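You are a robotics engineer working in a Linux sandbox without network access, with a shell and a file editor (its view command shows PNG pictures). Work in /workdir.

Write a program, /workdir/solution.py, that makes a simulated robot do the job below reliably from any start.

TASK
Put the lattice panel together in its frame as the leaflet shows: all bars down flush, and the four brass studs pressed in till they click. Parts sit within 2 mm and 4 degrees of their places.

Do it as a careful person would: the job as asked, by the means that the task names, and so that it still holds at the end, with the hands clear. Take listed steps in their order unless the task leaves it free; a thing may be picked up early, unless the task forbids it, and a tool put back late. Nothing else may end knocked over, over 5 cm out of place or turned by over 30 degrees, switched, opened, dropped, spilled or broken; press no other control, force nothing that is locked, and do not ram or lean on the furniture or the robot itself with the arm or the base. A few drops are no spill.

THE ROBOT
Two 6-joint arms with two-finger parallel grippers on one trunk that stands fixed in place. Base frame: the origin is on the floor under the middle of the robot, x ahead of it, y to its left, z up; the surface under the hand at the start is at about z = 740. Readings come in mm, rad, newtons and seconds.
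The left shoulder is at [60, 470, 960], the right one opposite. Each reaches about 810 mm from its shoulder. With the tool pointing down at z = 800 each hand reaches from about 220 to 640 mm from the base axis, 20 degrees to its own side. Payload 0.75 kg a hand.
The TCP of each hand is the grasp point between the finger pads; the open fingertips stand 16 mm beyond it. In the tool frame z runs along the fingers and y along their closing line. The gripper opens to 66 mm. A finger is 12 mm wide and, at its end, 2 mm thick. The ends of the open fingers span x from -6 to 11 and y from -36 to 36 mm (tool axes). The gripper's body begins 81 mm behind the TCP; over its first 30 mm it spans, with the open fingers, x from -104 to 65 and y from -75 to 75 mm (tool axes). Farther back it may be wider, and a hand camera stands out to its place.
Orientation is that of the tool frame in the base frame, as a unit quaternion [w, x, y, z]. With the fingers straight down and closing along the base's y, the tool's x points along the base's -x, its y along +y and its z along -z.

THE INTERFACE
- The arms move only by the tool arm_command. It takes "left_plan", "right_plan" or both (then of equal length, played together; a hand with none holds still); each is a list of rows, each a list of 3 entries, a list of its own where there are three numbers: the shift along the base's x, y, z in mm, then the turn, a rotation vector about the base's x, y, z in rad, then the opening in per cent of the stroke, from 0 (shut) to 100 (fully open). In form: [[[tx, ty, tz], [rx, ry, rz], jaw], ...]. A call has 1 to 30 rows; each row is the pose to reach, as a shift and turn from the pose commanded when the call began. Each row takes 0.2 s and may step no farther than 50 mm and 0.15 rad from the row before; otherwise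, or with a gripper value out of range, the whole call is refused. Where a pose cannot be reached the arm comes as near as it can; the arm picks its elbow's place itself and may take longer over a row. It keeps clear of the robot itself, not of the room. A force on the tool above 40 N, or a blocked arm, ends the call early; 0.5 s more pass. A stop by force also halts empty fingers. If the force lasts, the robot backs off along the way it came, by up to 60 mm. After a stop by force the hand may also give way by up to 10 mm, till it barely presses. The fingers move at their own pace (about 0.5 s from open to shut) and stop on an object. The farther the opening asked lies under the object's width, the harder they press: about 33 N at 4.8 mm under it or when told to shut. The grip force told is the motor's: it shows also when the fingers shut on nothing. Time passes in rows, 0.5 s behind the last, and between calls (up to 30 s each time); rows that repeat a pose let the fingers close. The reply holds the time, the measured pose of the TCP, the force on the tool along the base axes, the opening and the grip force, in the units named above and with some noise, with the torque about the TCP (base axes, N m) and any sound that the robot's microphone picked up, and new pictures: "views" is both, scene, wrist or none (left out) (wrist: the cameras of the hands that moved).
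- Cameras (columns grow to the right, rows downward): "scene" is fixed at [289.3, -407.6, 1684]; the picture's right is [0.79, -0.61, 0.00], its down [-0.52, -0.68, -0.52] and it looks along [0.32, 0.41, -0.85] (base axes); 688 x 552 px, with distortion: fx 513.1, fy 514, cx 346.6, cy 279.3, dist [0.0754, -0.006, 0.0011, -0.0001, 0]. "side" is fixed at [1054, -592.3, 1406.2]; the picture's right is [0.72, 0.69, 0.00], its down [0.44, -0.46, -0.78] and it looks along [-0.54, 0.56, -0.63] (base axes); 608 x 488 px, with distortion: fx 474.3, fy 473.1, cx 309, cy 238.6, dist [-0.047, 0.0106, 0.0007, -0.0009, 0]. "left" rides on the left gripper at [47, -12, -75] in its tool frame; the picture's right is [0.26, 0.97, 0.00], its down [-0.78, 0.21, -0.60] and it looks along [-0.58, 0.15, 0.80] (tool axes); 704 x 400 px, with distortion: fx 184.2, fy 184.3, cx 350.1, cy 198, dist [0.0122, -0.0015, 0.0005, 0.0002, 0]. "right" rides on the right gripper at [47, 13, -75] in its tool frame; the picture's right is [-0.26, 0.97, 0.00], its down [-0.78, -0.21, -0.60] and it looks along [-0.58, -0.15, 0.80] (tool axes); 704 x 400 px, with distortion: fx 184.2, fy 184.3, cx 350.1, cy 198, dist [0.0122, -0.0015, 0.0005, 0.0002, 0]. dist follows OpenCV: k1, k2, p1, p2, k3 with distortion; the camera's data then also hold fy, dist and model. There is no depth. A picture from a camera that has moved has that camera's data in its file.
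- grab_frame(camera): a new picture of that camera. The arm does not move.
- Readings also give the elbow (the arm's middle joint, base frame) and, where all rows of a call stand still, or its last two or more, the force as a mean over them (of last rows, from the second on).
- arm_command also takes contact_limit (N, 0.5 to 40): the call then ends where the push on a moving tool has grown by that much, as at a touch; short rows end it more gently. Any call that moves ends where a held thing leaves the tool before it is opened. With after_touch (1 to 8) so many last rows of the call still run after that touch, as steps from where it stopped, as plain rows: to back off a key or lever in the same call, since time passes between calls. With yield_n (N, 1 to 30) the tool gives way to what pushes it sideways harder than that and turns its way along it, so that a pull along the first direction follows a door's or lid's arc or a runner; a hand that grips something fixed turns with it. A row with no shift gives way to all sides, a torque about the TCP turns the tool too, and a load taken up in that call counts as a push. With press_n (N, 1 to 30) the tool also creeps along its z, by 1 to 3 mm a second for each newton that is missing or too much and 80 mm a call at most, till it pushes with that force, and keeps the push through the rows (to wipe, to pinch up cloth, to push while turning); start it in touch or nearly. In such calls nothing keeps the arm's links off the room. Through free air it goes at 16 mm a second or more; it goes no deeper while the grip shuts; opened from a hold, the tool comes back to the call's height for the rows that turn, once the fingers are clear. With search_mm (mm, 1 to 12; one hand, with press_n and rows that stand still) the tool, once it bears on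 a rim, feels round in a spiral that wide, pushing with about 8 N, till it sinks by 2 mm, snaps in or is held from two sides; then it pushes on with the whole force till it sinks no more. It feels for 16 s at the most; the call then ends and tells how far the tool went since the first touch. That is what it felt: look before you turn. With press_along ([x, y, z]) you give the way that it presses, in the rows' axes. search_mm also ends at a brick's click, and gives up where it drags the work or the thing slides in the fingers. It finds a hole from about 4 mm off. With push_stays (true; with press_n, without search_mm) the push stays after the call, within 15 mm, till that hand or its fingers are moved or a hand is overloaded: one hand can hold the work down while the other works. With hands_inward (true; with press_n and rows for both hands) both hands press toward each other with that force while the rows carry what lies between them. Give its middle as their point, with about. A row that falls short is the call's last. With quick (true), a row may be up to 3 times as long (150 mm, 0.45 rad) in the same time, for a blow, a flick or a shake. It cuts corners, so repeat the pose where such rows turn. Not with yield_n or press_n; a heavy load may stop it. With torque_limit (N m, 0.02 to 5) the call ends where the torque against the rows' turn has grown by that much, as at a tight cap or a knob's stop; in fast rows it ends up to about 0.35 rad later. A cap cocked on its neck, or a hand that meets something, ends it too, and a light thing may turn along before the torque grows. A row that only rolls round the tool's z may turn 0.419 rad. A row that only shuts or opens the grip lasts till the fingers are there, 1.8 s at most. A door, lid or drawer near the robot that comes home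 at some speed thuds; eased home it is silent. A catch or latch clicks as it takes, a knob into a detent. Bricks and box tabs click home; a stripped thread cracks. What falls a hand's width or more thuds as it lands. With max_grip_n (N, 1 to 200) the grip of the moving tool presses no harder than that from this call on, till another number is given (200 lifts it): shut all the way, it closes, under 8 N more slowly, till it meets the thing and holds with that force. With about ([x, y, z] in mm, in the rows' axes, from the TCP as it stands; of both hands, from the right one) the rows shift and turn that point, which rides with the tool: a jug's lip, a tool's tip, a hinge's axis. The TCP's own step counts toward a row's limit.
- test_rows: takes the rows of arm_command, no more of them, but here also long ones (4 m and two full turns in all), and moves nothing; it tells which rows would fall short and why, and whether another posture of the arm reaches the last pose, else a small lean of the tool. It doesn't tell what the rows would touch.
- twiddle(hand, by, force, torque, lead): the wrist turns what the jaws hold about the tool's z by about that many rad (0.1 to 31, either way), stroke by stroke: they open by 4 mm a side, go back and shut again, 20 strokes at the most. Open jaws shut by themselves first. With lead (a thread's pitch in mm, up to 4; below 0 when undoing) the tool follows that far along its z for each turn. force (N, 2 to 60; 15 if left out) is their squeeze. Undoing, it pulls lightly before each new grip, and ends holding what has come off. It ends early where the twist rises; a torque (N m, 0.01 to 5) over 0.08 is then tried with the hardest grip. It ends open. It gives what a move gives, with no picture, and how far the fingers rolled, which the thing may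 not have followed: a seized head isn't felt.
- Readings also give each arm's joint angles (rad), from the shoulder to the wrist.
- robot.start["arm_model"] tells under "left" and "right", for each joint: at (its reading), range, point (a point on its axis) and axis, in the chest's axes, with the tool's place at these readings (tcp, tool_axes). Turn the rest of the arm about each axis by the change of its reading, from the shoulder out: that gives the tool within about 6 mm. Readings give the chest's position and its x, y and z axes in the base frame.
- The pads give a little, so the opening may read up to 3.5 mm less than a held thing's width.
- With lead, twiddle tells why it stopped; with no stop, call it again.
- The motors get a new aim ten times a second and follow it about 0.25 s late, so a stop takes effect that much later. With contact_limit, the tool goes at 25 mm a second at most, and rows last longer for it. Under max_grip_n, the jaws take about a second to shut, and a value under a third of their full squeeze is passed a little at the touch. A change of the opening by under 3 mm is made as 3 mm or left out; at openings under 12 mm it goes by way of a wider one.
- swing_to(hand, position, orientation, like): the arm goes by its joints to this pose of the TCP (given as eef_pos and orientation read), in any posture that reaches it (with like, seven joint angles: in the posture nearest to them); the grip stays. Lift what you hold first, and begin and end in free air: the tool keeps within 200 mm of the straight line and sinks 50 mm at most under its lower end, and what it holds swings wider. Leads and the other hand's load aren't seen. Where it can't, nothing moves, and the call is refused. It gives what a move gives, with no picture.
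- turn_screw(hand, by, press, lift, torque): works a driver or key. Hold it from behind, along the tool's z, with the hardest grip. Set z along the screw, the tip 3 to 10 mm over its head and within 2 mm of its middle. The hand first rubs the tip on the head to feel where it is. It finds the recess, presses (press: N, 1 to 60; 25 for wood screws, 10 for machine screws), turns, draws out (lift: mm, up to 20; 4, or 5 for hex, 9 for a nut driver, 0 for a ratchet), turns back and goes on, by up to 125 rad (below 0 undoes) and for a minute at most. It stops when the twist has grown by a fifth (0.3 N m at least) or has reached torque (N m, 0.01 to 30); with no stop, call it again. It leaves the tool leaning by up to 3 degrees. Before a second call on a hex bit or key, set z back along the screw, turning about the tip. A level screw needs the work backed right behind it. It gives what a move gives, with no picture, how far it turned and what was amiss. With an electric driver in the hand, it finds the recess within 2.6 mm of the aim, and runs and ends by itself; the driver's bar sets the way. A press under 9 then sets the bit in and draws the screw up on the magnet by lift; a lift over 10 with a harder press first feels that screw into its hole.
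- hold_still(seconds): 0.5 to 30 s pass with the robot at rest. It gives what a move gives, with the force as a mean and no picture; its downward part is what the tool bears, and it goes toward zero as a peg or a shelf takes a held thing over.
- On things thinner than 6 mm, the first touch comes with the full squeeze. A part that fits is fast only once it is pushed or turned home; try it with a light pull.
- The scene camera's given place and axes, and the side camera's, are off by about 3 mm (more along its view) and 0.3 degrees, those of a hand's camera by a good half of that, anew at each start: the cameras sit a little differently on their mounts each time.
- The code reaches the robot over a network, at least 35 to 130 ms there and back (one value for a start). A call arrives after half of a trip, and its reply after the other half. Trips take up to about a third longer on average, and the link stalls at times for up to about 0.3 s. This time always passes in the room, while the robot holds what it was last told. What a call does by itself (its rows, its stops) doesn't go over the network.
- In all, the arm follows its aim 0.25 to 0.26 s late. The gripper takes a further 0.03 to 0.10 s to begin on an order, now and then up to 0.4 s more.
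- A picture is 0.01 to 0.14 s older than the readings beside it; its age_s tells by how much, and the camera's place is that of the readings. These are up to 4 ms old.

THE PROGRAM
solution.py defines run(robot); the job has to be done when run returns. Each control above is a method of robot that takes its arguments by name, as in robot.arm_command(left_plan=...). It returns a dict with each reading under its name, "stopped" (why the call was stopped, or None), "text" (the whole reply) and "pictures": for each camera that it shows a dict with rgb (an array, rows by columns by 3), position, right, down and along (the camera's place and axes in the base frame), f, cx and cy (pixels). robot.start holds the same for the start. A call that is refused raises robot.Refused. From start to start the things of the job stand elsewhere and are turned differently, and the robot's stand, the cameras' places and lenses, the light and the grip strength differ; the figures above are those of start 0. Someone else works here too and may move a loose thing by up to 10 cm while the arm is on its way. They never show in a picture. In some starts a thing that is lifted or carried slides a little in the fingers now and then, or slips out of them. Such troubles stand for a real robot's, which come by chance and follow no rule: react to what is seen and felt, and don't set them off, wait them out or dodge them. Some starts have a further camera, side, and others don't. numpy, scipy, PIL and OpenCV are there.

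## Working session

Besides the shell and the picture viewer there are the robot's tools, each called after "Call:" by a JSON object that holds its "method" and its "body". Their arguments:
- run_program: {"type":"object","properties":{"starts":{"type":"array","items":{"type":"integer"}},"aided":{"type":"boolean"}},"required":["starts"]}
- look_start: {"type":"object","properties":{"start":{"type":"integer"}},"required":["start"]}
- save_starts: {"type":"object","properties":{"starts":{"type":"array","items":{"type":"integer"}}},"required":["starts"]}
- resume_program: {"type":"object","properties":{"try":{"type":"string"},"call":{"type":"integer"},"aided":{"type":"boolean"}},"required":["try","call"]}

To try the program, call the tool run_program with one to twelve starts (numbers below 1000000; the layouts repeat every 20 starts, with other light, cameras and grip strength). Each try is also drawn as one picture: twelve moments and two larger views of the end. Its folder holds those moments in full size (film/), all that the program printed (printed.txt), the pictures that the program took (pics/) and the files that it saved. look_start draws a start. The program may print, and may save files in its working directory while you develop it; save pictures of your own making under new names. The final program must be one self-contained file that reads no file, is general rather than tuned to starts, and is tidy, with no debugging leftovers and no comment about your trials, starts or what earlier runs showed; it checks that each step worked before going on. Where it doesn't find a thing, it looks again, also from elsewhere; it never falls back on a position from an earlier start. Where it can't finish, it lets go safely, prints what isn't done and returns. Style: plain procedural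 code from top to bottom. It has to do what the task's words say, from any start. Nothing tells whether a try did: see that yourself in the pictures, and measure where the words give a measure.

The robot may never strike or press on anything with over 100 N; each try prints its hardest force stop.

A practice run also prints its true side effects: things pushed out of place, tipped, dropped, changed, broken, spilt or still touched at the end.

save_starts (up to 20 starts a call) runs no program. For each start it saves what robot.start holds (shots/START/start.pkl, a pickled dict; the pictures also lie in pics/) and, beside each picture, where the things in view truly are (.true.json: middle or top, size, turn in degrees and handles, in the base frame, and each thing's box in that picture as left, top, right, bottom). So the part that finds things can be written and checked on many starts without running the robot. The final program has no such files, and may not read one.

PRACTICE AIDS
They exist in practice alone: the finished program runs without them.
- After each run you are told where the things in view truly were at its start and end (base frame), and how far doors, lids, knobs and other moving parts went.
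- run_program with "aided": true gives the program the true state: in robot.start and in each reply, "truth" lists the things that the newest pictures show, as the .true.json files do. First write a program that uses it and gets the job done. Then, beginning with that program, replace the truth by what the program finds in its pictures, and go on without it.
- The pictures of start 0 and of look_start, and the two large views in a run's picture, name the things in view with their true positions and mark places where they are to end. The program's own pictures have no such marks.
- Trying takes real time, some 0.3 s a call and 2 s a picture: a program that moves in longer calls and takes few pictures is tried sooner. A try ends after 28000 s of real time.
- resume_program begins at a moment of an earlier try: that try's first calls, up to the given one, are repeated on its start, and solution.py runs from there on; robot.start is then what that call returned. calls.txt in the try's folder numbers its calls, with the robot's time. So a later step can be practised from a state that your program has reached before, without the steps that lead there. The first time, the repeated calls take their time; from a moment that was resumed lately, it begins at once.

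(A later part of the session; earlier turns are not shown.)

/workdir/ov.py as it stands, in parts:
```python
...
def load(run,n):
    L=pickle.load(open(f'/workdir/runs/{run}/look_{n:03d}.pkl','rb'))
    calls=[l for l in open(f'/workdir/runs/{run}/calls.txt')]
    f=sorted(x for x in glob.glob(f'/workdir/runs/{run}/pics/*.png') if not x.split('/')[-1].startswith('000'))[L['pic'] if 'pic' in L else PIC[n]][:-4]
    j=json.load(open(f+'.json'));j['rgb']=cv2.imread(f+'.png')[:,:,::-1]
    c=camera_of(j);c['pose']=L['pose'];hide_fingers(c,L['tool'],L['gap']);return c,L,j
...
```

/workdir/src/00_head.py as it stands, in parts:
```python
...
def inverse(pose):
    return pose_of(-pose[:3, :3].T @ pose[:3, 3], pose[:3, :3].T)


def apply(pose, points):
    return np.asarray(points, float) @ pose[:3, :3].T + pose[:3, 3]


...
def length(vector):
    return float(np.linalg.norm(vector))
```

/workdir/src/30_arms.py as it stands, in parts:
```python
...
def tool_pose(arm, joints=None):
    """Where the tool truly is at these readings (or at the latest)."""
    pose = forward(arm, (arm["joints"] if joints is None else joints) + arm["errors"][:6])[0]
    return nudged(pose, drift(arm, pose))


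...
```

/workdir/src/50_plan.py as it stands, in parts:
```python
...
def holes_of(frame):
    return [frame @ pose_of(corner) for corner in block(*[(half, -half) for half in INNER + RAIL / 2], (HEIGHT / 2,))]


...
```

```bash
cd /workdir && git add -A src >/dev/null 2>&1; git -c user.name=a -c user.email=a@b commit -qm "first whole pipeline"; cut -c1-190 runs/020_start1/trace.txt | awk '/CARRY/{n++} n<=12' | grep -v "settle . True" | head -200
```

```text
  refit m0.84/393
  refit m0.83/54
  refit m0.65/55
  refit m0.67/51
  refit m0.78/72
  refit m0.80/56
  refit m0.88/56
  refit m0.93/137
  refit m0.65/145
  refit m0.64/146
  refit m0.52/148
  look 7 l m0.84/1040 shift 16.0 58 F [-1.5  2.2 -1.3]
  look 9 l m0.80/1155 shift 3.2 3 F [ 1.8 -0.5 -0.3]
  look 11 l m0.85/914 shift 0.7 2 F [-0.1 -0.4  0.3]
  look 13 l m0.73/889 shift 0.6 1 F [ 1.6 -0.3  0.7]
  look 15 l m0.75/580 shift 0.6 2 F [-1.8  1.  -1.8]
  look 18 r m0.82/1393 shift 16.4 18 F [-2.9 -2.1 -0.5]
  look 20 r m0.82/1025 shift 2.0 10 F [-2.2 -0.5  0.8]
  look 22 r m0.83/1174 shift 1.3 1 F [-3.2 -2.5 -0.2]
  refit m0.94/182
frame [564.3  55.2 752. ] -90 m0.82
holder [ 570.6 -364.5  758. ] 0 m0.73
stud [ 494. -376.  758.] 0 m0.12
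stud [ 546. -376.  758.] 0 m0.12
stud [ 598. -376.  758.] 0 m0.12
stud [ 650. -376.  758.] 0 m0.00
short [562.9 418.  752. ] 91 m0.00
short [601.7 379.4 752. ] 89 m0.00
short [701.  401.5 752. ] 78 m0.00
short [374.7 352.2 752. ] 59 m0.00
short [637.6 381.4 752. ] 92 m0.00
short [502.9 430.1 752. ] 96 m0.00
long [ 605.5 -312.1  752. ] 3 m0.93
long [ 609.9 -214.1  752. ] 176 m0.88
long [ 561.6 -264.5  752. ] 177 m0.93
long [ 530.1 -166.6  752. ] 178 m0.94
  look 25 l m0.80/1407 shift 0.5 2 F [-2.1  1.7 -1.1]
  look 27 l m0.84/1006 shift 0.4 3 F [-4.1  2.3 -0.2]
  look 29 l m0.85/1125 shift 0.3 1 F [ 3.1 -1.  -1.1]
  look 32 r m0.81/1716 shift 0.6 1 F [-0.4  0.3  0.6]
  look 34 r m0.84/873 shift 0.3 2 F [1.9 2.3 0.1]
  look 36 r m0.83/1455 shift 0.5 2 F [ 0.6  1.2 -0.8]
calibrate True
CARRY call 36 t 95 long [ 530.  -166.6] -> [501.3  54.9] right side k=2 lean=20 head=180 cost 1.8 plan 0.0s
  look 38 r m0.80/1132 shift 0.1 3 | m0.79/328 x -0.0 y [0.6 0.1] z [0. 0.] F [ 0.4 -1.1 -1.5]
  gap 13.2
  look 50 r m0.83/804 shift 0.4 2 held m0.80/150 grip p [-0.5 -0.  -0.5] r [-2. -3.  0.] | m0.80/150 x 3.3 y [-1.8 -0.1] z [32.7 36.5] F [-6.1 -3.8 -0.8]
  moved True x 3.5 y [ 0.4 -0.2] z [-0.2 17.8]
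  moved True x -0.9 y [-0.3 -2.2] z [ 1.5 16.3]
  moved True x -1.4 y [ 0.6 -1.2] z [1.7 0.9]
  look 61 r m0.84/690 shift 1.3 2 held m0.72/166 grip p [-1.  -0.2 -0.3] r [2. 3. 3.] | m0.72/166 x 0.1 y [ 0.6 -0.4] z [3.1 0.5] F [ 2.9 -0.1  1.1]
  refit m0.72/164 x 0.2 y [ 0.4 -0.4] z [2.7 0.7]
seat True
  look 65 r m0.78/1010 shift 0.8 1 | m0.71/308 x 0.3 y [ 0.1 -0.3] z [0. 0.] F [-4.6 -4.  -0.8]
  refit m0.71/309 x 0.8 y [ 0.3 -0.5] z [-0.4  1.4]
CARRY call 65 t 133 long [ 609.7 -214.4] -> [543.3  55.1] right side k=2 lean=35 head=180 cost 4.5 plan 0.0s
  look 67 r m0.81/1345 shift 1.1 1 | m0.73/274 x -0.8 y [1.3 0.6] z [0. 0.] F [-2.  -1.9 -1.1]
  gap 13.2
  look 78 r m0.84/975 shift 0.9 3 held m0.64/162 grip p [ 0.8 -0.2  1. ] r [-2.  3. -2.] | m0.64/162 x 1.8 y [ 2.5 -0.4] z [36.8 37.3] F [-8.  -5.5  0. ]
  moved True x 3.6 y [0.1 0.6] z [ 0.8 19. ]
  moved True x -0.3 y [-0.1 -1. ] z [ 3.6 17.9]
  moved True x -0.7 y [ 1.5 -0.1] z [2.1 0.9]
  look 85 r m0.87/748 shift 0.9 2 held m0.74/134 grip p [ 0.6 -0.1  1.9] r [-0. 10.  0.] | m0.74/134 x -0.1 y [0.4 0. ] z [3.3 0.2] F [-1.1 -3.1  0.4]
  refit m0.74/134 x -0.1 y [0.3 0. ] z [3.4 0.2]
seat True
  look 89 r m0.77/1065 shift 0.2 1 | m0.65/263 x 0.3 y [ 0.  -0.4] z [0. 0.] F [ 4.   1.8 -0.2]
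  refit m0.67/262 x 0.8 y [ 0.2 -0.6] z [-0.4  0.8]
CARRY call 89 t 172 long [ 562.1 -265.6] -> [585.3  55.3] right tooth k=2 lean=40 head=90 cost 8.6 plan 0.1s
  look 92 r m0.83/974 shift 0.7 3 | m0.92/390 x 0.8 y [-1.7 -0.8] z [0. 0.] F [-7.1 -5.2  1.6]
  gap 26.3
  look 102 r m0.83/1133 shift 0.4 2 held m0.90/366 grip p [ 0.3 -0.4 -1. ] r [ 0. 25. -1.] | m0.90/366 x 2.7 y [ 0.2 -0.2] z [28.1 31.6] F [ 0.5 -0.5 -1.9]
  settle 5 False [ 0.9 -2.3 -2.5  0.9 -1.4 -3. ]
  moved False x 3.2 y [-1.3 -2.1] z [14.  24.5]
  moved False x 3.2 y [-1.3 -2.1] z [14.  24.5]
  moved True x 0.2 y [-2.2  0.8] z [3.  1.7]
  look 112 r m0.79/1180 shift 0.1 1 held m0.82/305 grip p [ 0.7 -0.1 -1.1] r [  3.  -3. -10.] | m0.82/305 x 0.4 y [-0.7  0.1] z [4.8 1.2] F [ 8.2  5.3 -2.5]
  refit m0.84/306 x 0.4 y [-0.5 -0.1] z [4.8 1.1]
seat True
  look 116 r m0.84/1490 shift 0.3 2 | m0.85/462 x 0.1 y [-0.2  0. ] z [0. 0.] F [ 4.4  4.8 -2. ]
  refit m0.86/462 x 0.2 y [-0.5  0.4] z [ 0.3 -0.3]
CARRY call 116 t 215 long [ 606.  -312.9] -> [385.8 -45.6] right side k=0 lean=15 head=-0 cost 12.6 plan 1.0s
  look 118 r m0.73/659 shift 0.9 3 | m0.78/324 x -0.9 y [-0.2 -1. ] z [0. 0.] F [ 0.3 -0.4 -0.8]
  gap 13.2
  look 131 r m0.83/1147 shift 0.8 3 held m0.75/211 grip p [ 0.7 -0.2  0.9] r [-1.  4.  1.] | m0.75/211 x -0.9 y [-1.   1.2] z [38.3 37.6] F [-1.3 -1.1 -1.5]
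  look 137 r m0.83/1281 shift 0.2 2 | m0.71/248 x -0.1 y [-1.1 -1. ] z [0. 0.] F [ 4.4  4.9 -0.5]
CARRY call 137 t 247 long [386.8 -45.6] -> [627.3  55.4] left tooth k=2 lean=35 head=-90 cost 6.5 plan 0.1s
  look 140 l m0.86/1409 shift 1.7 1 | m0.95/469 x 0.1 y [-0.4  0.1] z [0. 0.] F [-0.8 -0.2 -1.6]
  gap 26.3
  look 148 l m0.87/1265 shift 0.6 1 held m0.90/411 grip p [-0.4  0.4 -0.7] r [-0. 23.  1.] | m0.90/411 x 0.7 y [0.9 2.7] z [33.5 34.5] F [-7.3  5.9  0.9]
  moved True x 4.2 y [-0.2  0.1] z [ 0.7 17.6]
  moved True x -0.5 y [-0.2 -0.3] z [ 0.7 15.4]
  moved True x -1.9 y [ 0.5 -0.1] z [3.8 0.8]
  look 155 l m0.84/1528 shift 1.5 2 held m0.91/415 grip p [-0.3  0.4 -1.6] r [ 9. 23. -8.] | m0.91/415 x -0.3 y [-0.2 -0.8] z [0.8 1.4] F [ 3.   0.2 -0.3]
  refit m0.94/412 x -0.3 y [-0.5 -0.4] z [0.5 1.9]
seat True
  look 159 l m0.85/1838 shift 1.5 5 | m0.79/501 x -0.4 y [-0.1 -0.1] z [0. 0.] F [ 4.2 -3.5 -2.5]
  refit m0.80/501 x -0.4 y [ 0.  -0.4] z [ 0.2 -0.4]
CARRY call 159 t 281 short [376. 351.] -> [564.4  34.2] left side k=-2 lean=25 head=-0 cost 5.8 plan 0.1s
  look 161 l m0.67/497 shift 1.0 5 | m0.61/185 x 1.5 y [-0.2  0.6] z [0. 0.] F [ 1.2 -1.6  0. ]
  gap 13.2
  look 171 l m0.84/1662 shift 0.6 2 held m0.60/52 grip p [ 0.3  0.2 -0.9] r [ 0. 20.  1.] | m0.60/52 x -0.4 y [1.1 1.9] z [33.9 36.5] F [-1.5  2.5 -0.8]
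  moved True x 1.1 y [-0.3 -0.4] z [ 5.9 25.9]
  moved True x 0.9 y [-0.2  1.4] z [ 5.8 27. ]
  moved True x 0.9 y [0.1 1.1] z [4.5 4.1]
  look 177 l m0.83/1369 shift 0.3 1 held m0.90/31 grip p [ 0.9 -0.  -0.7] r [-1.  4. -1.] | m0.90/31 x 1.2 y [0.1 0.4] z [5.2 1.4] F [0.9 3.6 1.9]
  refit m0.90/31 x 1.3 y [0.1 0.1] z [5.2 2.4]
seat True
  look 181 l m0.83/1881 shift 0.4 1 | m0.90/82 x 0.1 y [-0.3 -0.2] z [0. 0.] F [ 0.2 -1.8 -0.4]
  refit m0.88/84 x 0.1 y [-0.3 -0.2] z [-0.1 -0.4]
CARRY call 181 t 312 short [601.2 379.6] -> [564.3  76.2] left side k=2 lean=10 head=180 cost 6.0 plan 0.1s
  look 183 l m0.74/1113 shift 1.1 5 | m0.74/218 x 0.0 y [-1.2  0.5] z [0. 0.] F [ 6.3  1.1 -0.9]
  gap 13.2
  look 192 l m0.83/1804 shift 1.3 2 held m0.51/67 grip p [ 1.7  0.1 -0.5] r [-0. -3. -0.] | m0.51/67 x 0.1 y [-0.4 -0.6] z [33. 34.] F [ 0.7  0.3 -0.8]
  refit m0.50/66 x 0.7 y [-0.8 -0.2] z [31.9 35.1]
  moved True x -0.6 y [-0.2  0. ] z [25.9  6. ]
  moved True x -0.6 y [-1.   0.2] z [26.8  6.1]
  moved True x -0.3 y [-0.1  0.4] z [0.3 2.1]
  look 199 l m0.82/1637 shift 0.5 1 held m0.96/47 grip p [ 1.8  0.2 -0. ] r [ 0. -5. -1.] | m0.96/47 x -0.1 y [-0.2  0.3] z [-0.1  2.2] F [ 9.5 -7.8 -0.6]
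  refit m0.98/47 x 0.1 y [-0.   0.4] z [0.2 2.6]
seat True
  look 203 l m0.85/1815 shift 0.3 1 | m0.87/124 x 0.0 y [0.2 0.1] z [0. 0.] F [ 7.6 -8.4 -1.5]
  refit m0.86/123 x 0.0 y [0.3 0.1] z [-0.2  0. ]
CARRY call 203 t 346 short [639.1 381.2] -> [564.1 118.2] left side k=2 lean=5 head=180 cost 5.7 plan 0.0s
  look 205 l m0.76/850 shift 0.8 2 | m0.72/224 x 0.7 y [0.5 0.7] z [0. 0.] F [-12.6   0.   -0.2]
  gap 13.2
  look 218 l m0.81/1850 shift 0.7 3 held m0.51/71 grip p [ 0.8  0.1 -0.8] r [ 0. -5. -0.] | m0.51/71 x -0.2 y [ 1.3 -0.6] z [31.2 32.9] F [ 5.8 -6.4 -0.7]
  refit m0.54/70 x 0.1 y [ 0.7 -0.5] z [29.9 33.3]
  moved True x -2.0 y [0.7 0.1] z [28.2  7.2]
  moved True x -0.1 y [-1.1  0.5] z [27.5  7.3]
  moved True x -0.1 y [-0.9 -0.3] z [1.2 2.6]
  look 227 l m0.82/1706 shift 0.4 2 held m0.96/49 grip p [ 0.9  0.1 -1. ] r [ 0. -4.  0.] | m0.96/49 x 0.1 y [-1.1 -0.4] z [0.6 2.2] F [-1.5  4.7 -0.6]
  refit m0.98/49 x -0.2 y [-0.8 -0.4] z [2.3 1.9]
seat True
  look 231 l m0.80/1901 shift 0.2 2 | m0.85/156 x 0.0 y [-0.1 -0.2] z [0. 0.] F [ 0.5  1.1 -1.4]
  refit m0.84/153 x 0.0 y [-0.  -0.2] z [-0.3  0. ]
CARRY call 231 t 387 short [701.  403.2] -> [385.6   4.4] left side k=0 lean=15 head=-0 roll=-25 cost 13.2 plan 0.4s
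  look 233 l m0.77/410 shift 0.6 2 | m0.73/180 x 0.4 y [ 0.2 -0.7] z [0. 0.] F [ 1.7 -0.6  0.9]
  gap 13.2
  look 247 l m0.85/1264 shift 0.5 2 held m0.67/116 grip p [ 0.3 -0.1  1.1] r [-2. 15.  0.] | m0.67/116 x -1.7 y [-0.5 -1.7] z [36.5 39.1] F [-5.2  7.  -0.1]
  look 253 l m0.84/1407 shift 0.2 2 | m0.61/163 x 0.3 y [0.2 0.5] z [0. 0.] F [ 0.1 -0.8  0. ]
CARRY call 253 t 423 short [385.9   4.1] -> [563.9 160.2] left side k=-1 lean=5 head=-0 cost 1.8 plan 0.1s
  look 255 l m0.79/1628 shift 0.2 2 | m0.76/255 x 0.2 y [0.  0.3] z [0. 0.] F [ 3.2 -4.1 -0.5]
  gap 13.2
  look 266 l m0.77/1948 shift 0.1 1 held m0.54/123 grip p [-0.   0.  -1.6] r [ -0. -11.  -2.] | m0.54/123 x -1.4 y [1.9 2. ] z [33.4 28.2] F [-1.4  1.8 -1.9]
  refit m0.55/118 x -0.5 y [-1.   1.9] z [42.8 27.9]
  moved True x 1.8 y [0.4 0.6] z [ 6.9 27.2]
  moved True x 1.3 y [-0.4  0.8] z [ 6.3 27.8]
  moved True x 0.2 y [-0.2  0.4] z [3.9 2.3]
  look 274 l m0.79/1750 shift 0.1 0 held m0.81/108 grip p [ 0.4  0.1 -1.5] r [ -0. -38.  -2.] | m0.81/108 x 0.3 y [-0.3  0.3] z [ 5.8 -1.8] F [-0.3  2.3 -0.4]
  refit m0.82/107 x 0.3 y [-0.3 -0.1] z [ 5.6 -0.4]
seat True
  look 278 l m0.79/2189 shift 0.2 1 | m0.81/180 x -0.0 y [-0.3 -0.3] z [0. 0.] F [0.8 0.8 0. ]
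  refit m0.89/162 x -0.0 y [-0.2 -0.3] z [-0.4 -0.5]
CARRY call 278 t 457 short [563.9 418.9] -> [385.1 104.4] left side k=0 lean=15 head=180 cost 11.3 plan 0.7s
  look 280 l m0.73/761 shift 0.3 1 | m0.69/209 x 0.1 y [0.2 0.6] z [0. 0.] F [ 5.8  0.3 -1.4]
  gap 13.2
  look 291 l m0.79/1263 shift 0.4 3 held m0.84/115 grip p [0.4 0.  0.4] r [-3.  3.  1.] | m0.84/115 x 2.2 y [1.5 2.1] z [36.1 36.8] F [-1.7  2.7 -1.2]
  look 297 l m0.77/1414 shift 0.2 2 | m0.63/153 x -0.2 y [0.8 1.1] z [0. 0.] F [ 0.9 -0.1 -0.1]
CARRY call 297 t 486 short [384.2 104.2] -> [564.6  -7.8] right side k=-2 lean=20 head=-0 cost 4.9 plan 0.1s
  look 300 r m0.82/1411 shift 2.0 2 | m0.60/194 x 0.2 y [-0.  -0.2] z [0. 0.] F [-4.6 -5.3  0.4]
  gap 13.2
  look 309 r m0.75/1745 shift 0.7 4 held m0.56/57 grip p [ 1.  -0.2  0.9] r [ 0.  9. -1.] | m0.56/57 x 2.1 y [-2.2 -3.4] z [33.8 35.2] F [ 6.5  6.7 -1.7]
  moved True x 1.7 y [0.8 0.6] z [ 7.2 28.4]
  moved True x 1.0 y [ 0.8 -0.1] z [ 6.5 28.1]
  moved True x 0.4 y [ 0.7 -0.6] z [5.2 3.9]
  look 316 r m0.75/1477 shift 0.7 2 held m0.95/37 grip p [ 1.3 -0.1  0.6] r [0. 7. 0.] | m0.95/37 x 0.8 y [-0.  -0.8] z [4.8 3. ] F [6.2 4.6 1.4]
  refit m0.95/38 x 1.1 y [-0.  -0.5] z [4.6 4.7]
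seat True
  look 320 r m0.75/1850 shift 0.4 2 | m0.95/94 x 0.2 y [-0.  -0.1] z [0. 0.] F [ 4.8  4.7 -1.4]
  refit m0.95/94 x 0.2 y [-0.  -0.2] z [-0.1  0.1]bash: git: command not found
```

```bash
cd /workdir && cut -c1-190 runs/020_start1/trace.txt | awk '/CARRY/{n++} n>12' | grep -v "settle . True" | head -230
```

```text
CARRY call 320 t 525 short [503.8 431. ] -> [385.6   4.4] left side k=0 lean=15 head=180 cost 9.5 plan 0.7s
  look 323 l m0.67/699 shift 0.3 1 | m0.63/224 x -0.1 y [0.4 0.6] z [0. 0.] F [-1.6  0.  -0.9]
  gap 13.2
  look 332 l m0.83/1296 shift 0.3 2 held m0.83/115 grip p [ 0.   0.  -0.5] r [-3.  3.  0.] | m0.83/115 x 0.1 y [-1.8 -1.8] z [35.1 35.1] F [ 0.7 -1.5 -1.7]
  look 338 l m0.82/1408 shift 0.2 1 | m0.65/174 x 0.0 y [ 0.1 -0.2] z [0. 0.] F [ 6.3 -7.5 -0.8]
CARRY call 338 t 557 short [385.6   4.4] -> [564.8 -49.8] right side k=-2 lean=10 head=-0 cost 3.1 plan 0.1s
  look 341 r m0.77/1009 shift 0.4 1 | m0.56/203 x 0.1 y [ 0.2 -0.2] z [0. 0.] F [-4.3 -3.4 -0.4]
  gap 13.2
  look 351 r m0.74/1754 shift 0.6 2 held m0.59/68 grip p [ 1.1 -0.1 -0. ] r [-0. 11. -1.] | m0.59/68 x 1.0 y [0.2 0.3] z [35.4 36.5] F [ 0.8  0.2 -1.6]
  moved True x 1.5 y [0. 0.] z [ 7.6 28.8]
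  moved True x 1.4 y [ 0.1 -1. ] z [ 7.7 28.5]
  moved True x 0.1 y [-0.  -1.7] z [ 0.4 -1.4]
  look 361 r m0.74/1462 shift 0.3 1 held m1.00/46 grip p [ 1.  -0.2  0.1] r [-0. 17.  0.] | m1.00/46 x 0.1 y [ 0.1 -1.2] z [ 0.1 -0.2] F [ 1.6  0.1 -0.8]
  refit m1.00/46 x -0.0 y [ 0.1 -1.1] z [0.3 0.2]
seat True
  look 365 r m0.72/1839 shift 0.1 0 | m0.86/120 x -0.1 y [ 0.1 -0.2] z [0. 0.] F [ 1.5  1.9 -1.9]
  refit m0.85/123 x -0.0 y [ 0.1 -0.4] z [-0.1  0.3]
CARRY call 365 t 599 stud [ 494. -376.] -> [454.  -98.3] right tooth k=0 lean=15 head=-40 cost 14.9 plan 0.8s
  look 367 r m0.51/178 shift 0.3 3 | m0.10/30 x 0.0 y [0. 0.] z [0. 0.] F [ 0.5 -1.4 -1.5]
  refit m1.00/31 x 8.6 y [11. 11.] z [0. 0.]
  gap 19.0
  look 377 r m0.74/612 shift 0.8 3 held m0.86/22 grip p [ 1.  -0.1 -0.1] r [-0.  3. -0.] | m0.86/22 x -0.5 y [-0.2 -0.2] z [36. 36.] F [-0.1 -0.5 -0.6]
  look 387 r m0.72/740 shift 0.6 2 | m1.00/29 x -0.2 y [0.7 0.7] z [2. 2.] F [ 2.8  3.1 -0.6]
  refit m1.00/29 x 0.1 y [0.1 0.1] z [0.7 0.7]
  height 0.6990734009283415
CARRY call 387 t 631 stud [453.9 -98.1] -> [674.7 208.6] left tooth k=0 lean=40 head=-120 cost 5.0 plan 0.2s
  look 390 l m0.84/1424 shift 0.4 1 | m0.94/35 x -0.1 y [-0.2 -0.2] z [0. 0.] F [-3.6  6.7  0.8]
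  gap 19.6
  look 401 l m0.80/505 shift 0.6 1 held m0.73/22 grip p [1.4 0.  0.1] r [0. 6. 0.] | m0.73/22 x 0.9 y [0.5 0.5] z [37.5 37.5] F [-0.4  0.1 -0.7]
  look 409 l m0.74/394 shift 0.5 1 | m0.88/32 x 0.6 y [0.7 0.7] z [2. 2.] F [-2.9  1.6 -1.4]
  refit m0.88/32 x 0.1 y [-0.1 -0.1] z [1. 1.]
  height 0.9840150339850879
  look 411 l m0.76/1045 shift 0.4 1 | m0.88/32 x 0.1 y [-0. -0.] z [1. 1.] F [ 5.2 -3.3 -0.6]
    tip [-0.6  1.4  0.5] rot [ 8.  7. -1.] F [ 1.4 -0.5 -0.1]
    tip [-0.5  1.2  0. ] rot [ 6.  5. -1.] F [-0.3  0.1 -1.6]
    tip [-1.2  1.3  0.3] rot [ 5.  2. -1.] F [ 5.  -2.4 -1.1]
    tip [0.3 0.8 4.1] rot [ 5. -0. -1.] F [ 5.4 -2.3 -0.6]
    tip [-1.   0.6 -0.1] rot [ 3.  5. -0.] F [-5.8  3.3  0.7]
    tip [-5.4  1.1 -2.7] rot [ 8. 27.  0.] F [-5.3  1.4 10.9]
    tip [-4.3  1.7 -3. ] rot [16. 20. -0.] F [-6.4  0.2 14.9]
    tip [-3.6  1.1 -3. ] rot [14. 15. -1.] F [-2.9 -1.3 17.6]
    tip [-2.8  1.5 -2.8] rot [14.  9. -5.] F [-1.7 -2.6 20.6]
   KEYS call 421 {'heard': 'snap'}
    tip [-3.3  1.2 -3.8] rot [16. 10. -4.] F [-10.4   2.   22.4]
    tip [-3.   0.7 -3.3] rot [ 5. 13. -0.] F [-7.9  4.3  0.5]
    tip [-2.8  0.4 18. ] rot [ 1. 14.  2.] F [ 7.  -3.5 -0.5]
    tip [-4.4  0.7 49. ] rot [ 2. 21.  3.] F [-0.9  0.8 -1.1]
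pressed True
  look 425 l m0.74/1075 shift 1.5 4 | m0.85/26 x 0.2 y [0.7 0.7] z [1. 1.] F [-0.9  0.8 -1.1]
  refit m0.80/25 x -0.1 y [0.1 0.1] z [0. 0.]
  height 0.035178432310658536
CARRY call 425 t 687 stud [ 546. -376.] -> [454.  -98.3] right tooth k=0 lean=15 head=-20 cost 15.0 plan 0.8s
  look 428 r m0.50/162 shift 0.3 1 | m0.04/26 x 0.0 y [0. 0.] z [0. 0.] F [-4.5 -1.2 -0.8]
  refit m1.00/27 x 8.6 y [10.9 10.9] z [0. 0.]
  gap 19.0
  look 439 r m0.79/443 shift 0.5 2 held m0.90/20 grip p [ 1.2 -0.1  0.1] r [-0.  6.  0.] | m0.90/20 x -0.6 y [-0.3 -0.3] z [37.3 37.3] F [ 0.9  0.  -1.7]
  look 447 r m0.78/617 shift 0.1 1 | m0.97/29 x 0.1 y [0.6 0.6] z [2. 2.] F [ 1.2  0.6 -0.9]
  refit m1.00/28 x 0.1 y [0.2 0.2] z [1.6 1.6]
  height 1.6284638396148239
CARRY call 447 t 722 stud [453.8 -98. ] -> [452.7 207.7] left tooth k=0 lean=40 head=-120 cost 4.3 plan 0.2s
  look 450 l m0.82/1262 shift 1.2 2 | m0.97/36 x 0.4 y [0.1 0.1] z [0. 0.] F [-8.2 10.  -0.1]
  gap 19.3
  look 460 l m0.81/1507 shift 0.9 1 held m0.62/24 grip p [0.4 0.  0.2] r [-0.  0.  0.] | m0.62/24 x 0.9 y [1.1 1.1] z [35.3 35.3] F [-0.5  0.1 -1.6]
  look 468 l m0.83/1597 shift 0.6 1 | m1.00/34 x 0.4 y [0.3 0.3] z [2. 2.] F [1.  0.6 1.3]
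  refit m0.94/34 x 0.1 y [-0.1 -0.1] z [1.5 1.5]
  height 1.4581538655947952
  look 470 l m0.73/895 shift 0.6 1 | m1.00/27 x 0.3 y [-0.2 -0.2] z [1.5 1.5] F [-1.5  1.2 -1.4]
    tip [-1.7  1.8  2.2] rot [5. 5. 1.] F [ 1.1 -1.4 -0.7]
    tip [-1.4  1.3  2.6] rot [ 4.  4. -1.] F [ 1.3 -1.6 -2.4]
    tip [-0.3  0.1  3.5] rot [-2.  0.  4.] F [ 1.2 -0.5 -0.8]
    tip [ 0.2  1.3 -1.5] rot [ 6. -1. -4.] F [-0.2 -0.4  0.8]
    tip [-0.4  1.8 -1.8] rot [ 8.  1. -2.] F [ 2.4 -0.8 10.9]
    tip [-0.8  1.2 -1.8] rot [3. 5. 3.] F [ 4.6  0.6 14. ]
    tip [-0.9  1.2 -2.2] rot [ 1.  7. 10.] F [ 3.8  2.9 16.1]
   KEYS call 478 {'heard': 'snap'}
    tip [-0.1  1.4 -3. ] rot [-4.  5. 13.] F [ 5.6  2.1 22.2]
    tip [-1.2  2.5 -3. ] rot [11.  3. -1.] F [ 4.2 -3.1 -1.4]
    tip [-0.8  3.4 19.6] rot [14.  0.  1.] F [ 0.4  1.1 -0.3]
    tip [-0.8  3.7 52.6] rot [15. -1.  2.] F [ 3.  -1.3 -0.6]
pressed True
  look 482 l m0.74/897 shift 0.5 2 | m1.00/25 x 0.6 y [0. 0.] z [1.5 1.5] F [ 3.  -1.3 -0.6]
  refit m1.00/25 x 0.1 y [-0.1 -0.1] z [0.3 0.3]
  height 0.25285164546141914
CARRY call 482 t 777 stud [ 598. -376.] -> [676.  -97.4] right tooth k=0 lean=40 head=60 cost 6.9 plan 0.2s
  look 485 r m0.67/317 shift 0.5 4 | m0.09/34 x 0.0 y [0. 0.] z [0. 0.] F [ 0.3  0.  -1.3]
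  refit m1.00/29 x 9.2 y [10.7 10.7] z [0. 0.]
  gap 19.6
  look 494 r m0.83/1158 shift 0.7 3 held m0.76/25 grip p [ 0.6 -0.   0.2] r [-0. -2.  0.] | m0.76/25 x -0.1 y [-1.5 -1.5] z [36.6 36.6] F [ 8.3  5.3 -1.2]
  look 503 r m0.81/965 shift 0.6 3 | m0.06/35 x 0.0 y [0. 0.] z [2. 2.] F [ 7.4  4.4 -0.7]
  refit m0.09/35 x 0.0 y [0. 0.] z [0.4 0.4]
  height None
  look 505 r m0.83/1165 shift 0.6 3 | m0.00/32 x 0.0 y [0. 0.] z [2. 2.] F [ 3.7  1.3 -1.4]
    tip [-0.7 -0.8 -0.4] rot [-8.  1. -0.] F [ 3.2  0.5 -0.4]
    tip [-0.7  0.5  1.1] rot [-1.  1.  1.] F [ 6.4  3.4 -1.6]
    tip [-1.2  0.5  0.5] rot [-3.  1.  5.] F [ 5.2  3.3 -1.6]
    tip [-0.5 -0.6  3.7] rot [ 0.  2. -3.] F [ 3.3  2.  -1.1]
    tip [-0.8 -0.8 -3. ] rot [-0.  4. -4.] F [-5.6 -2.4  0.6]
    tip [ -6.8  -5.5 -14.9] rot [-25.  29.  -2.] F [4.3 1.5 8. ]
    tip [-3.  -2.3 -8.7] rot [-5. 13. -2.] F [-3.6 -1.8 -0.8]
    tip [-3.8 -3.   7.2] rot [-10.  20.  -1.] F [ 6.5  3.8 -2.7]
    tip [-3.8 -3.6 37.2] rot [-12.  22.  -5.] F [ 4.  3. -2.]
pressed False
  look 515 r m0.82/1175 shift 0.4 1 | m0.00/34 x 0.0 y [0. 0.] z [2. 2.] F [ 4.  3. -2.]
  refit m0.00/34 x 0.0 y [-0. -0.] z [0. 0.]
  height None
CARRY call 515 t 824 stud [ 650. -376.] -> [454.  -98.3] right side k=0 lean=15 head=-0 cost 3.0 plan 0.1s
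  look 517 r m0.63/102 shift 0.5 3 | m0.03/31 x 0.0 y [0. 0.] z [0. 0.] F [ 0.5 -0.5 -0.9]
  refit m1.00/25 x 9.1 y [11. 11.] z [0. 0.]
  gap 19.6
  look 527 r m0.86/431 shift 0.5 2 held m0.95/19 grip p [ 1.  -0.1 -0.2] r [-0.  8. -0.] | m0.95/19 x 0.3 y [-2.6 -2.6] z [36.5 36.5] F [ 0.  -0.5 -0.5]
  look 538 r m0.79/585 shift 0.1 1 | m1.00/31 x -0.2 y [0.3 0.3] z [2. 2.] F [ 4.5  3.8 -0.6]
  refit m1.00/31 x 0.1 y [0.1 0.1] z [1.4 1.4]
  height 1.3732196553094127
  look 540 r m0.76/518 shift 0.6 2 | m1.00/31 x 0.1 y [0.3 0.3] z [1.4 1.4] F [-2.  -2.7  0.2]
    tip [-2.8 -1.2  1.6] rot [-3.  7. -2.] F [-1.6 -0.9 -0.7]
    tip [-0.7 -0.6  3.8] rot [-1.  2. -1.] F [ 2.   2.  -0.7]
    tip [ 0.2 -0.8 -1.6] rot [-2. -4.  3.] F [5.2 3.7 1.6]
    tip [-0.9 -2.3 -1.8] rot [-5. -8.  6.] F [ 1.  -0.2 10.4]
    tip [-1.5 -1.6 -1.8] rot [ 0. -4. -0.] F [ 2.9 -1.3 12.8]
    tip [-1.  -0.8 -2.2] rot [ 3. -6.  1.] F [-0.2 -3.  17.4]
   KEYS call 547 {'heard': 'snap'}
    tip [-0.1 -1.2 -2.8] rot [ 5. -8. -1.] F [ 1.9 -1.3 22. ]
    tip [-1.6 -3.3 -2.7] rot [-6. -0. -0.] F [-1.3 -2.   0.7]
    tip [-1.5 -3.9 18.4] rot [-4. -6.  1.] F [3.6 2.  1.1]
    tip [-1.  -3.4 51. ] rot [-4. -7.  2.] F [ 3.3  2.6 -0.5]
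pressed True
  look 551 r m0.79/564 shift 0.5 2 | m1.00/27 x -0.4 y [0.5 0.5] z [1.4 1.4] F [ 3.3  2.6 -0.5]
  refit m0.96/26 x -0.1 y [0.2 0.2] z [0.8 0.8]
  height 0.7792371275274945
```

```bash
cd /workdir && mkdir -p bak && cp -r src bak/src_020 && grep -n -A22 "CARRY call 482" runs/020_start1/trace.txt | cut -c1-170; python3 ov.py 020_start1 /tmp/o.png 2.2 2 200,40,300,220 494 503 401 409 && cat an14.py
```

```text
319:CARRY call 482 t 777 stud [ 598. -376.] -> [676.  -97.4] right tooth k=0 lean=40 head=60 cost 6.9 plan 0.2s
320-  look 485 r m0.67/317 shift 0.5 4 | m0.09/34 x 0.0 y [0. 0.] z [0. 0.] F [ 0.3  0.  -1.3]
321-  refit m1.00/29 x 9.2 y [10.7 10.7] z [0. 0.]
322-  settle 1 True [-0.8 -0.7 -2.7 -0.8 -0.7 -2.7]
323-  settle 0 True [-1.2  0.9 -0.5 -1.2  0.9 -0.5]
324-  gap 19.6
325-  look 494 r m0.83/1158 shift 0.7 3 held m0.76/25 grip p [ 0.6 -0.   0.2] r [-0. -2.  0.] | m0.76/25 x -0.1 y [-1.5 -1.5] z [36.6 36.6] F [ 8.3  5.3 -1.2]
326-  settle 3 True [-0.8  0.7  0.6 -0.8  0.7  0.6]
327-  look 503 r m0.81/965 shift 0.6 3 | m0.06/35 x 0.0 y [0. 0.] z [2. 2.] F [ 7.4  4.4 -0.7]
328-  refit m0.09/35 x 0.0 y [0. 0.] z [0.4 0.4]
329-  height None
330-  look 505 r m0.83/1165 shift 0.6 3 | m0.00/32 x 0.0 y [0. 0.] z [2. 2.] F [ 3.7  1.3 -1.4]
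331-    tip [-0.7 -0.8 -0.4] rot [-8.  1. -0.] F [ 3.2  0.5 -0.4]
332-    tip [-0.7  0.5  1.1] rot [-1.  1.  1.] F [ 6.4  3.4 -1.6]
333-    tip [-1.2  0.5  0.5] rot [-3.  1.  5.] F [ 5.2  3.3 -1.6]
334-    tip [-0.5 -0.6  3.7] rot [ 0.  2. -3.] F [ 3.3  2.  -1.1]
335-  settle 3 True [-0.5 -0.6 -0.3 -0.5 -0.6 -0.3]
336-    tip [-0.8 -0.8 -3. ] rot [-0.  4. -4.] F [-5.6 -2.4  0.6]
337-    tip [ -6.8  -5.5 -14.9] rot [-25.  29.  -2.] F [4.3 1.5 8. ]
338-    tip [-3.  -2.3 -8.7] rot [-5. 13. -2.] F [-3.6 -1.8 -0.8]
339-    tip [-3.8 -3.   7.2] rot [-10.  20.  -1.] F [ 6.5  3.8 -2.7]
340-    tip [-3.8 -3.6 37.2] rot [-12.  22.  -5.] F [ 4.  3. -2.]
341-pressed False
import pickle,sys,numpy as np
np.set_printoptions(linewidth=220,suppress=True,precision=1)
for d in pickle.load(open(sys.argv[1]+'/drv.pkl','rb')):
    if d['n']<int(sys.argv[2]) or d['n']>int(sys.argv[3]): continue
    P=np.vstack([d['before'],d['path']]);f=lambda v:' '.join('%6.1f'%x for x in v)
    print(d['n'],d['h'][0],'want',f((P[-1]-P[-2])*1e3),'| err',f((d['after']-P[-1])*1e3),'| lag',f(d['lag']*1e3))
print(P[-1].round(2))
```

View /tmp/o.png

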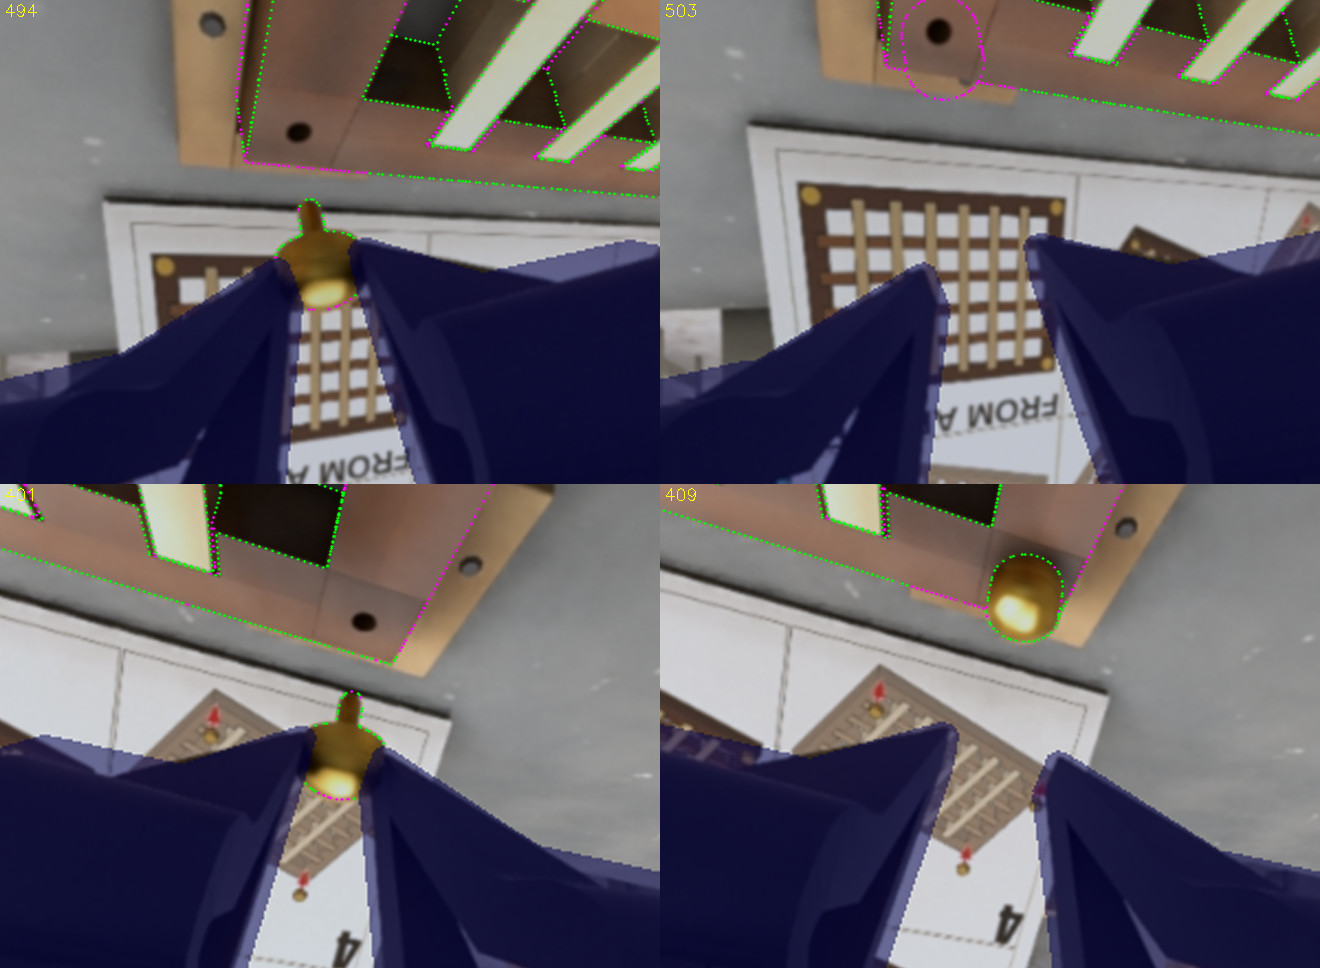

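```bash
cd /workdir && cat > t6.py <<'E'
exec(open('/workdir/dev.py').read())
run=sys.argv[1]
D=pickle.load(open(f'runs/{run}/drv.pkl','rb'))
for a in sys.argv[2:]:
    n0,n1=map(int,a.split(':'))
    L=pickle.load(open(f'runs/{run}/look_{n0:03d}.pkl','rb'));arm=pickle.loads(L['before'])['arm']
    st=[t for t in L['things'] if t['state']=='held'][0]
    corr=L['tool']@inverse(tool_pose(arm))
    H=min(holes_of(L['things'][0]['pose']),key=lambda h:length(h[:3,3]-st['pose'][:3,3]))
    print(a)
    for d in D:
        if n0<d['n']<n1:
            f=lambda q:apply(corr@tool_pose(arm,q)@st['grip'],[0,0,-14])-H[:3,3]
            print(d['n'],'tip want',f(d['path'][-1]),'got',f(d['after']),'q',d['after'].round(2))
E
python3 t6.py 020_start1 377:387 401:409 439:447 460:468 494:503 527:538
```

```text
377:387
378 tip want [ 0.05 -0.02  4.05] got [-0.91 -1.97  1.54] q [ 0.74  0.67  1.48 -0.03  0.73  0.14]
379 tip want [ 0.05 -0.02  4.05] got [-0.8  -1.13  2.69] q [ 0.74  0.67  1.48 -0.03  0.73  0.14]
380 tip want [ 0.05 -0.02  4.05] got [1.38 1.84 5.46] q [ 0.74  0.67  1.47 -0.03  0.74  0.14]
381 tip want [ 0.05 -0.02  4.05] got [-1.78 -0.67  1.65] q [ 0.74  0.67  1.48 -0.03  0.73  0.14]
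382 tip want [ 0.05 -0.02  4.05] got [-0.84 -0.35  2.5 ] q [ 0.74  0.67  1.48 -0.03  0.73  0.14]
383 tip want [  0.08  -0.04 -10.95] got [ -0.04  -0.67 -11.57] q [ 0.74  0.7   1.48 -0.03  0.7   0.14]
385 tip want [ 0.12 -1.59 10.47] got [ 1.34 -1.26  9.57] q [ 0.74  0.66  1.47 -0.04  0.75  0.14]
386 tip want [ 1.28 -1.21 42.62] got [ 2.63 -0.88 42.79] q [ 0.74  0.61  1.44 -0.04  0.83  0.14]
401:409
402 tip want [-0.01 -0.    3.97] got [-1.78  1.97  1.09] q [ 0.52  1.02  0.95 -0.58  0.65  0.85]
403 tip want [-0.01 -0.    3.97] got [-1.14  0.97  1.73] q [ 0.52  1.02  0.95 -0.57  0.65  0.84]
404 tip want [-0.01 -0.    3.97] got [-0.56  0.29  2.44] q [ 0.52  1.02  0.95 -0.57  0.65  0.84]
405 tip want [ -0.02  -0.   -11.03] got [ -0.15   0.68 -10.94] q [ 0.52  1.04  0.94 -0.6   0.63  0.86]
407 tip want [-0.66  0.08 10.63] got [-1.38 -0.05  8.49] q [ 0.52  1.    0.95 -0.56  0.66  0.82]
408 tip want [-1.35 -0.05 41.46] got [-2.83  1.26 37.98] q [ 0.52  0.95  0.94 -0.52  0.71  0.78]
439:447
440 tip want [ 0.01 -0.01  4.05] got [-0.92 -1.96  2.36] q [ 0.73  0.67  1.48 -0.    0.73  0.02]
441 tip want [ 0.01 -0.01  4.05] got [-0.67 -1.51  3.01] q [ 0.73  0.67  1.48 -0.    0.74  0.03]
442 tip want [ 0.01 -0.01  4.05] got [ 0.64 -0.77  3.93] q [ 0.73  0.67  1.47 -0.    0.73  0.03]
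443 tip want [  0.01  -0.02 -10.95] got [ -0.8   -0.25 -11.54] q [0.73 0.7  1.48 0.01 0.7  0.03]
445 tip want [-0.8  -1.15 10.54] got [-0.31 -0.72 10.13] q [0.73 0.66 1.47 0.   0.74 0.03]
446 tip want [-0.3  -0.7  43.18] got [-0.38 -0.57 42.9 ] q [0.73 0.6  1.46 0.   0.82 0.03]
460:468
461 tip want [ 0.01 -0.01  3.97] got [-1.7   1.47  1.36] q [ 0.85  0.59  1.83 -1.1   0.72  1.92]
462 tip want [ 0.01 -0.01  3.97] got [-0.62 -0.84  3.65] q [ 0.85  0.59  1.83 -1.11  0.72  1.93]
463 tip want [ 0.01 -0.01  3.97] got [-0.49  0.39  4.05] q [ 0.85  0.59  1.83 -1.1   0.72  1.93]
464 tip want [  0.01  -0.02 -11.03] got [  0.01   0.51 -11.48] q [ 0.85  0.63  1.82 -1.14  0.71  1.97]
466 tip want [ 0.49 -0.66 10.49] got [-0.1   0.48  9.6 ] q [ 0.85  0.57  1.83 -1.09  0.73  1.91]
467 tip want [-0.11  0.49 42.56] got [-0.09  1.16 43.94] q [ 0.85  0.49  1.82 -1.01  0.77  1.8 ]
494:503
495 tip want [ 0.02 -0.01  4.04] got [-0.5 -2.2  3.4] q [ 0.52  1.1   0.77  0.01  0.57 -0.02]
496 tip want [ 0.02 -0.01  4.04] got [-2.18 -0.52  2.84] q [ 0.52  1.1   0.77  0.01  0.57 -0.02]
497 tip want [ 0.02 -0.01  4.04] got [-0.64  0.89  5.61] q [ 0.52  1.1   0.76  0.02  0.57 -0.02]
498 tip want [ 0.02 -0.01  4.04] got [-0.36  1.    4.57] q [ 0.52  1.1   0.76  0.02  0.57 -0.02]
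499 tip want [  0.02  -0.02 -10.96] got [ 4.62  3.29 -0.19] q [ 0.52  1.13  0.75  0.01  0.54 -0.02]
501 tip want [ 6.13  3.31 22.46] got [ 4.57  2.07 18.61] q [ 0.52  1.09  0.76  0.01  0.56 -0.02]
502 tip want [ 4.59  2.09 51.65] got [ 4.5   1.24 49.08] q [ 0.52  1.04  0.76  0.    0.61 -0.02]
527:538
528 tip want [0.03 0.   4.04] got [-3.28 -1.64  0.66] q [ 0.72  0.67  1.48  0.04  0.73 -0.09]
529 tip want [0.03 0.   4.04] got [-2.69 -2.01  0.93] q [ 0.72  0.67  1.48  0.03  0.73 -0.09]
530 tip want [0.03 0.   4.04] got [-2.12 -0.01  3.13] q [ 0.72  0.67  1.47  0.04  0.74 -0.09]
531 tip want [0.03 0.   4.04] got [-1.23 -0.93  3.25] q [ 0.72  0.67  1.47  0.04  0.74 -0.09]
532 tip want [0.03 0.   4.04] got [-1.08 -0.86  3.34] q [ 0.72  0.67  1.47  0.04  0.74 -0.09]
533 tip want [0.03 0.   4.04] got [0.54 0.14 4.68] q [ 0.72  0.67  1.47  0.04  0.74 -0.09]
534 tip want [  0.04   0.01 -10.96] got [ -0.29  -0.2  -12.68] q [ 0.72  0.7   1.48  0.04  0.7  -0.09]
536 tip want [-0.49 -1.04  9.29] got [-0.95 -1.28  7.94] q [ 0.72  0.66  1.47  0.03  0.75 -0.09]
537 tip want [-0.94 -1.29 40.98] got [-0.99 -1.46 40.93] q [ 0.72  0.6   1.46  0.03  0.82 -0.09]
```

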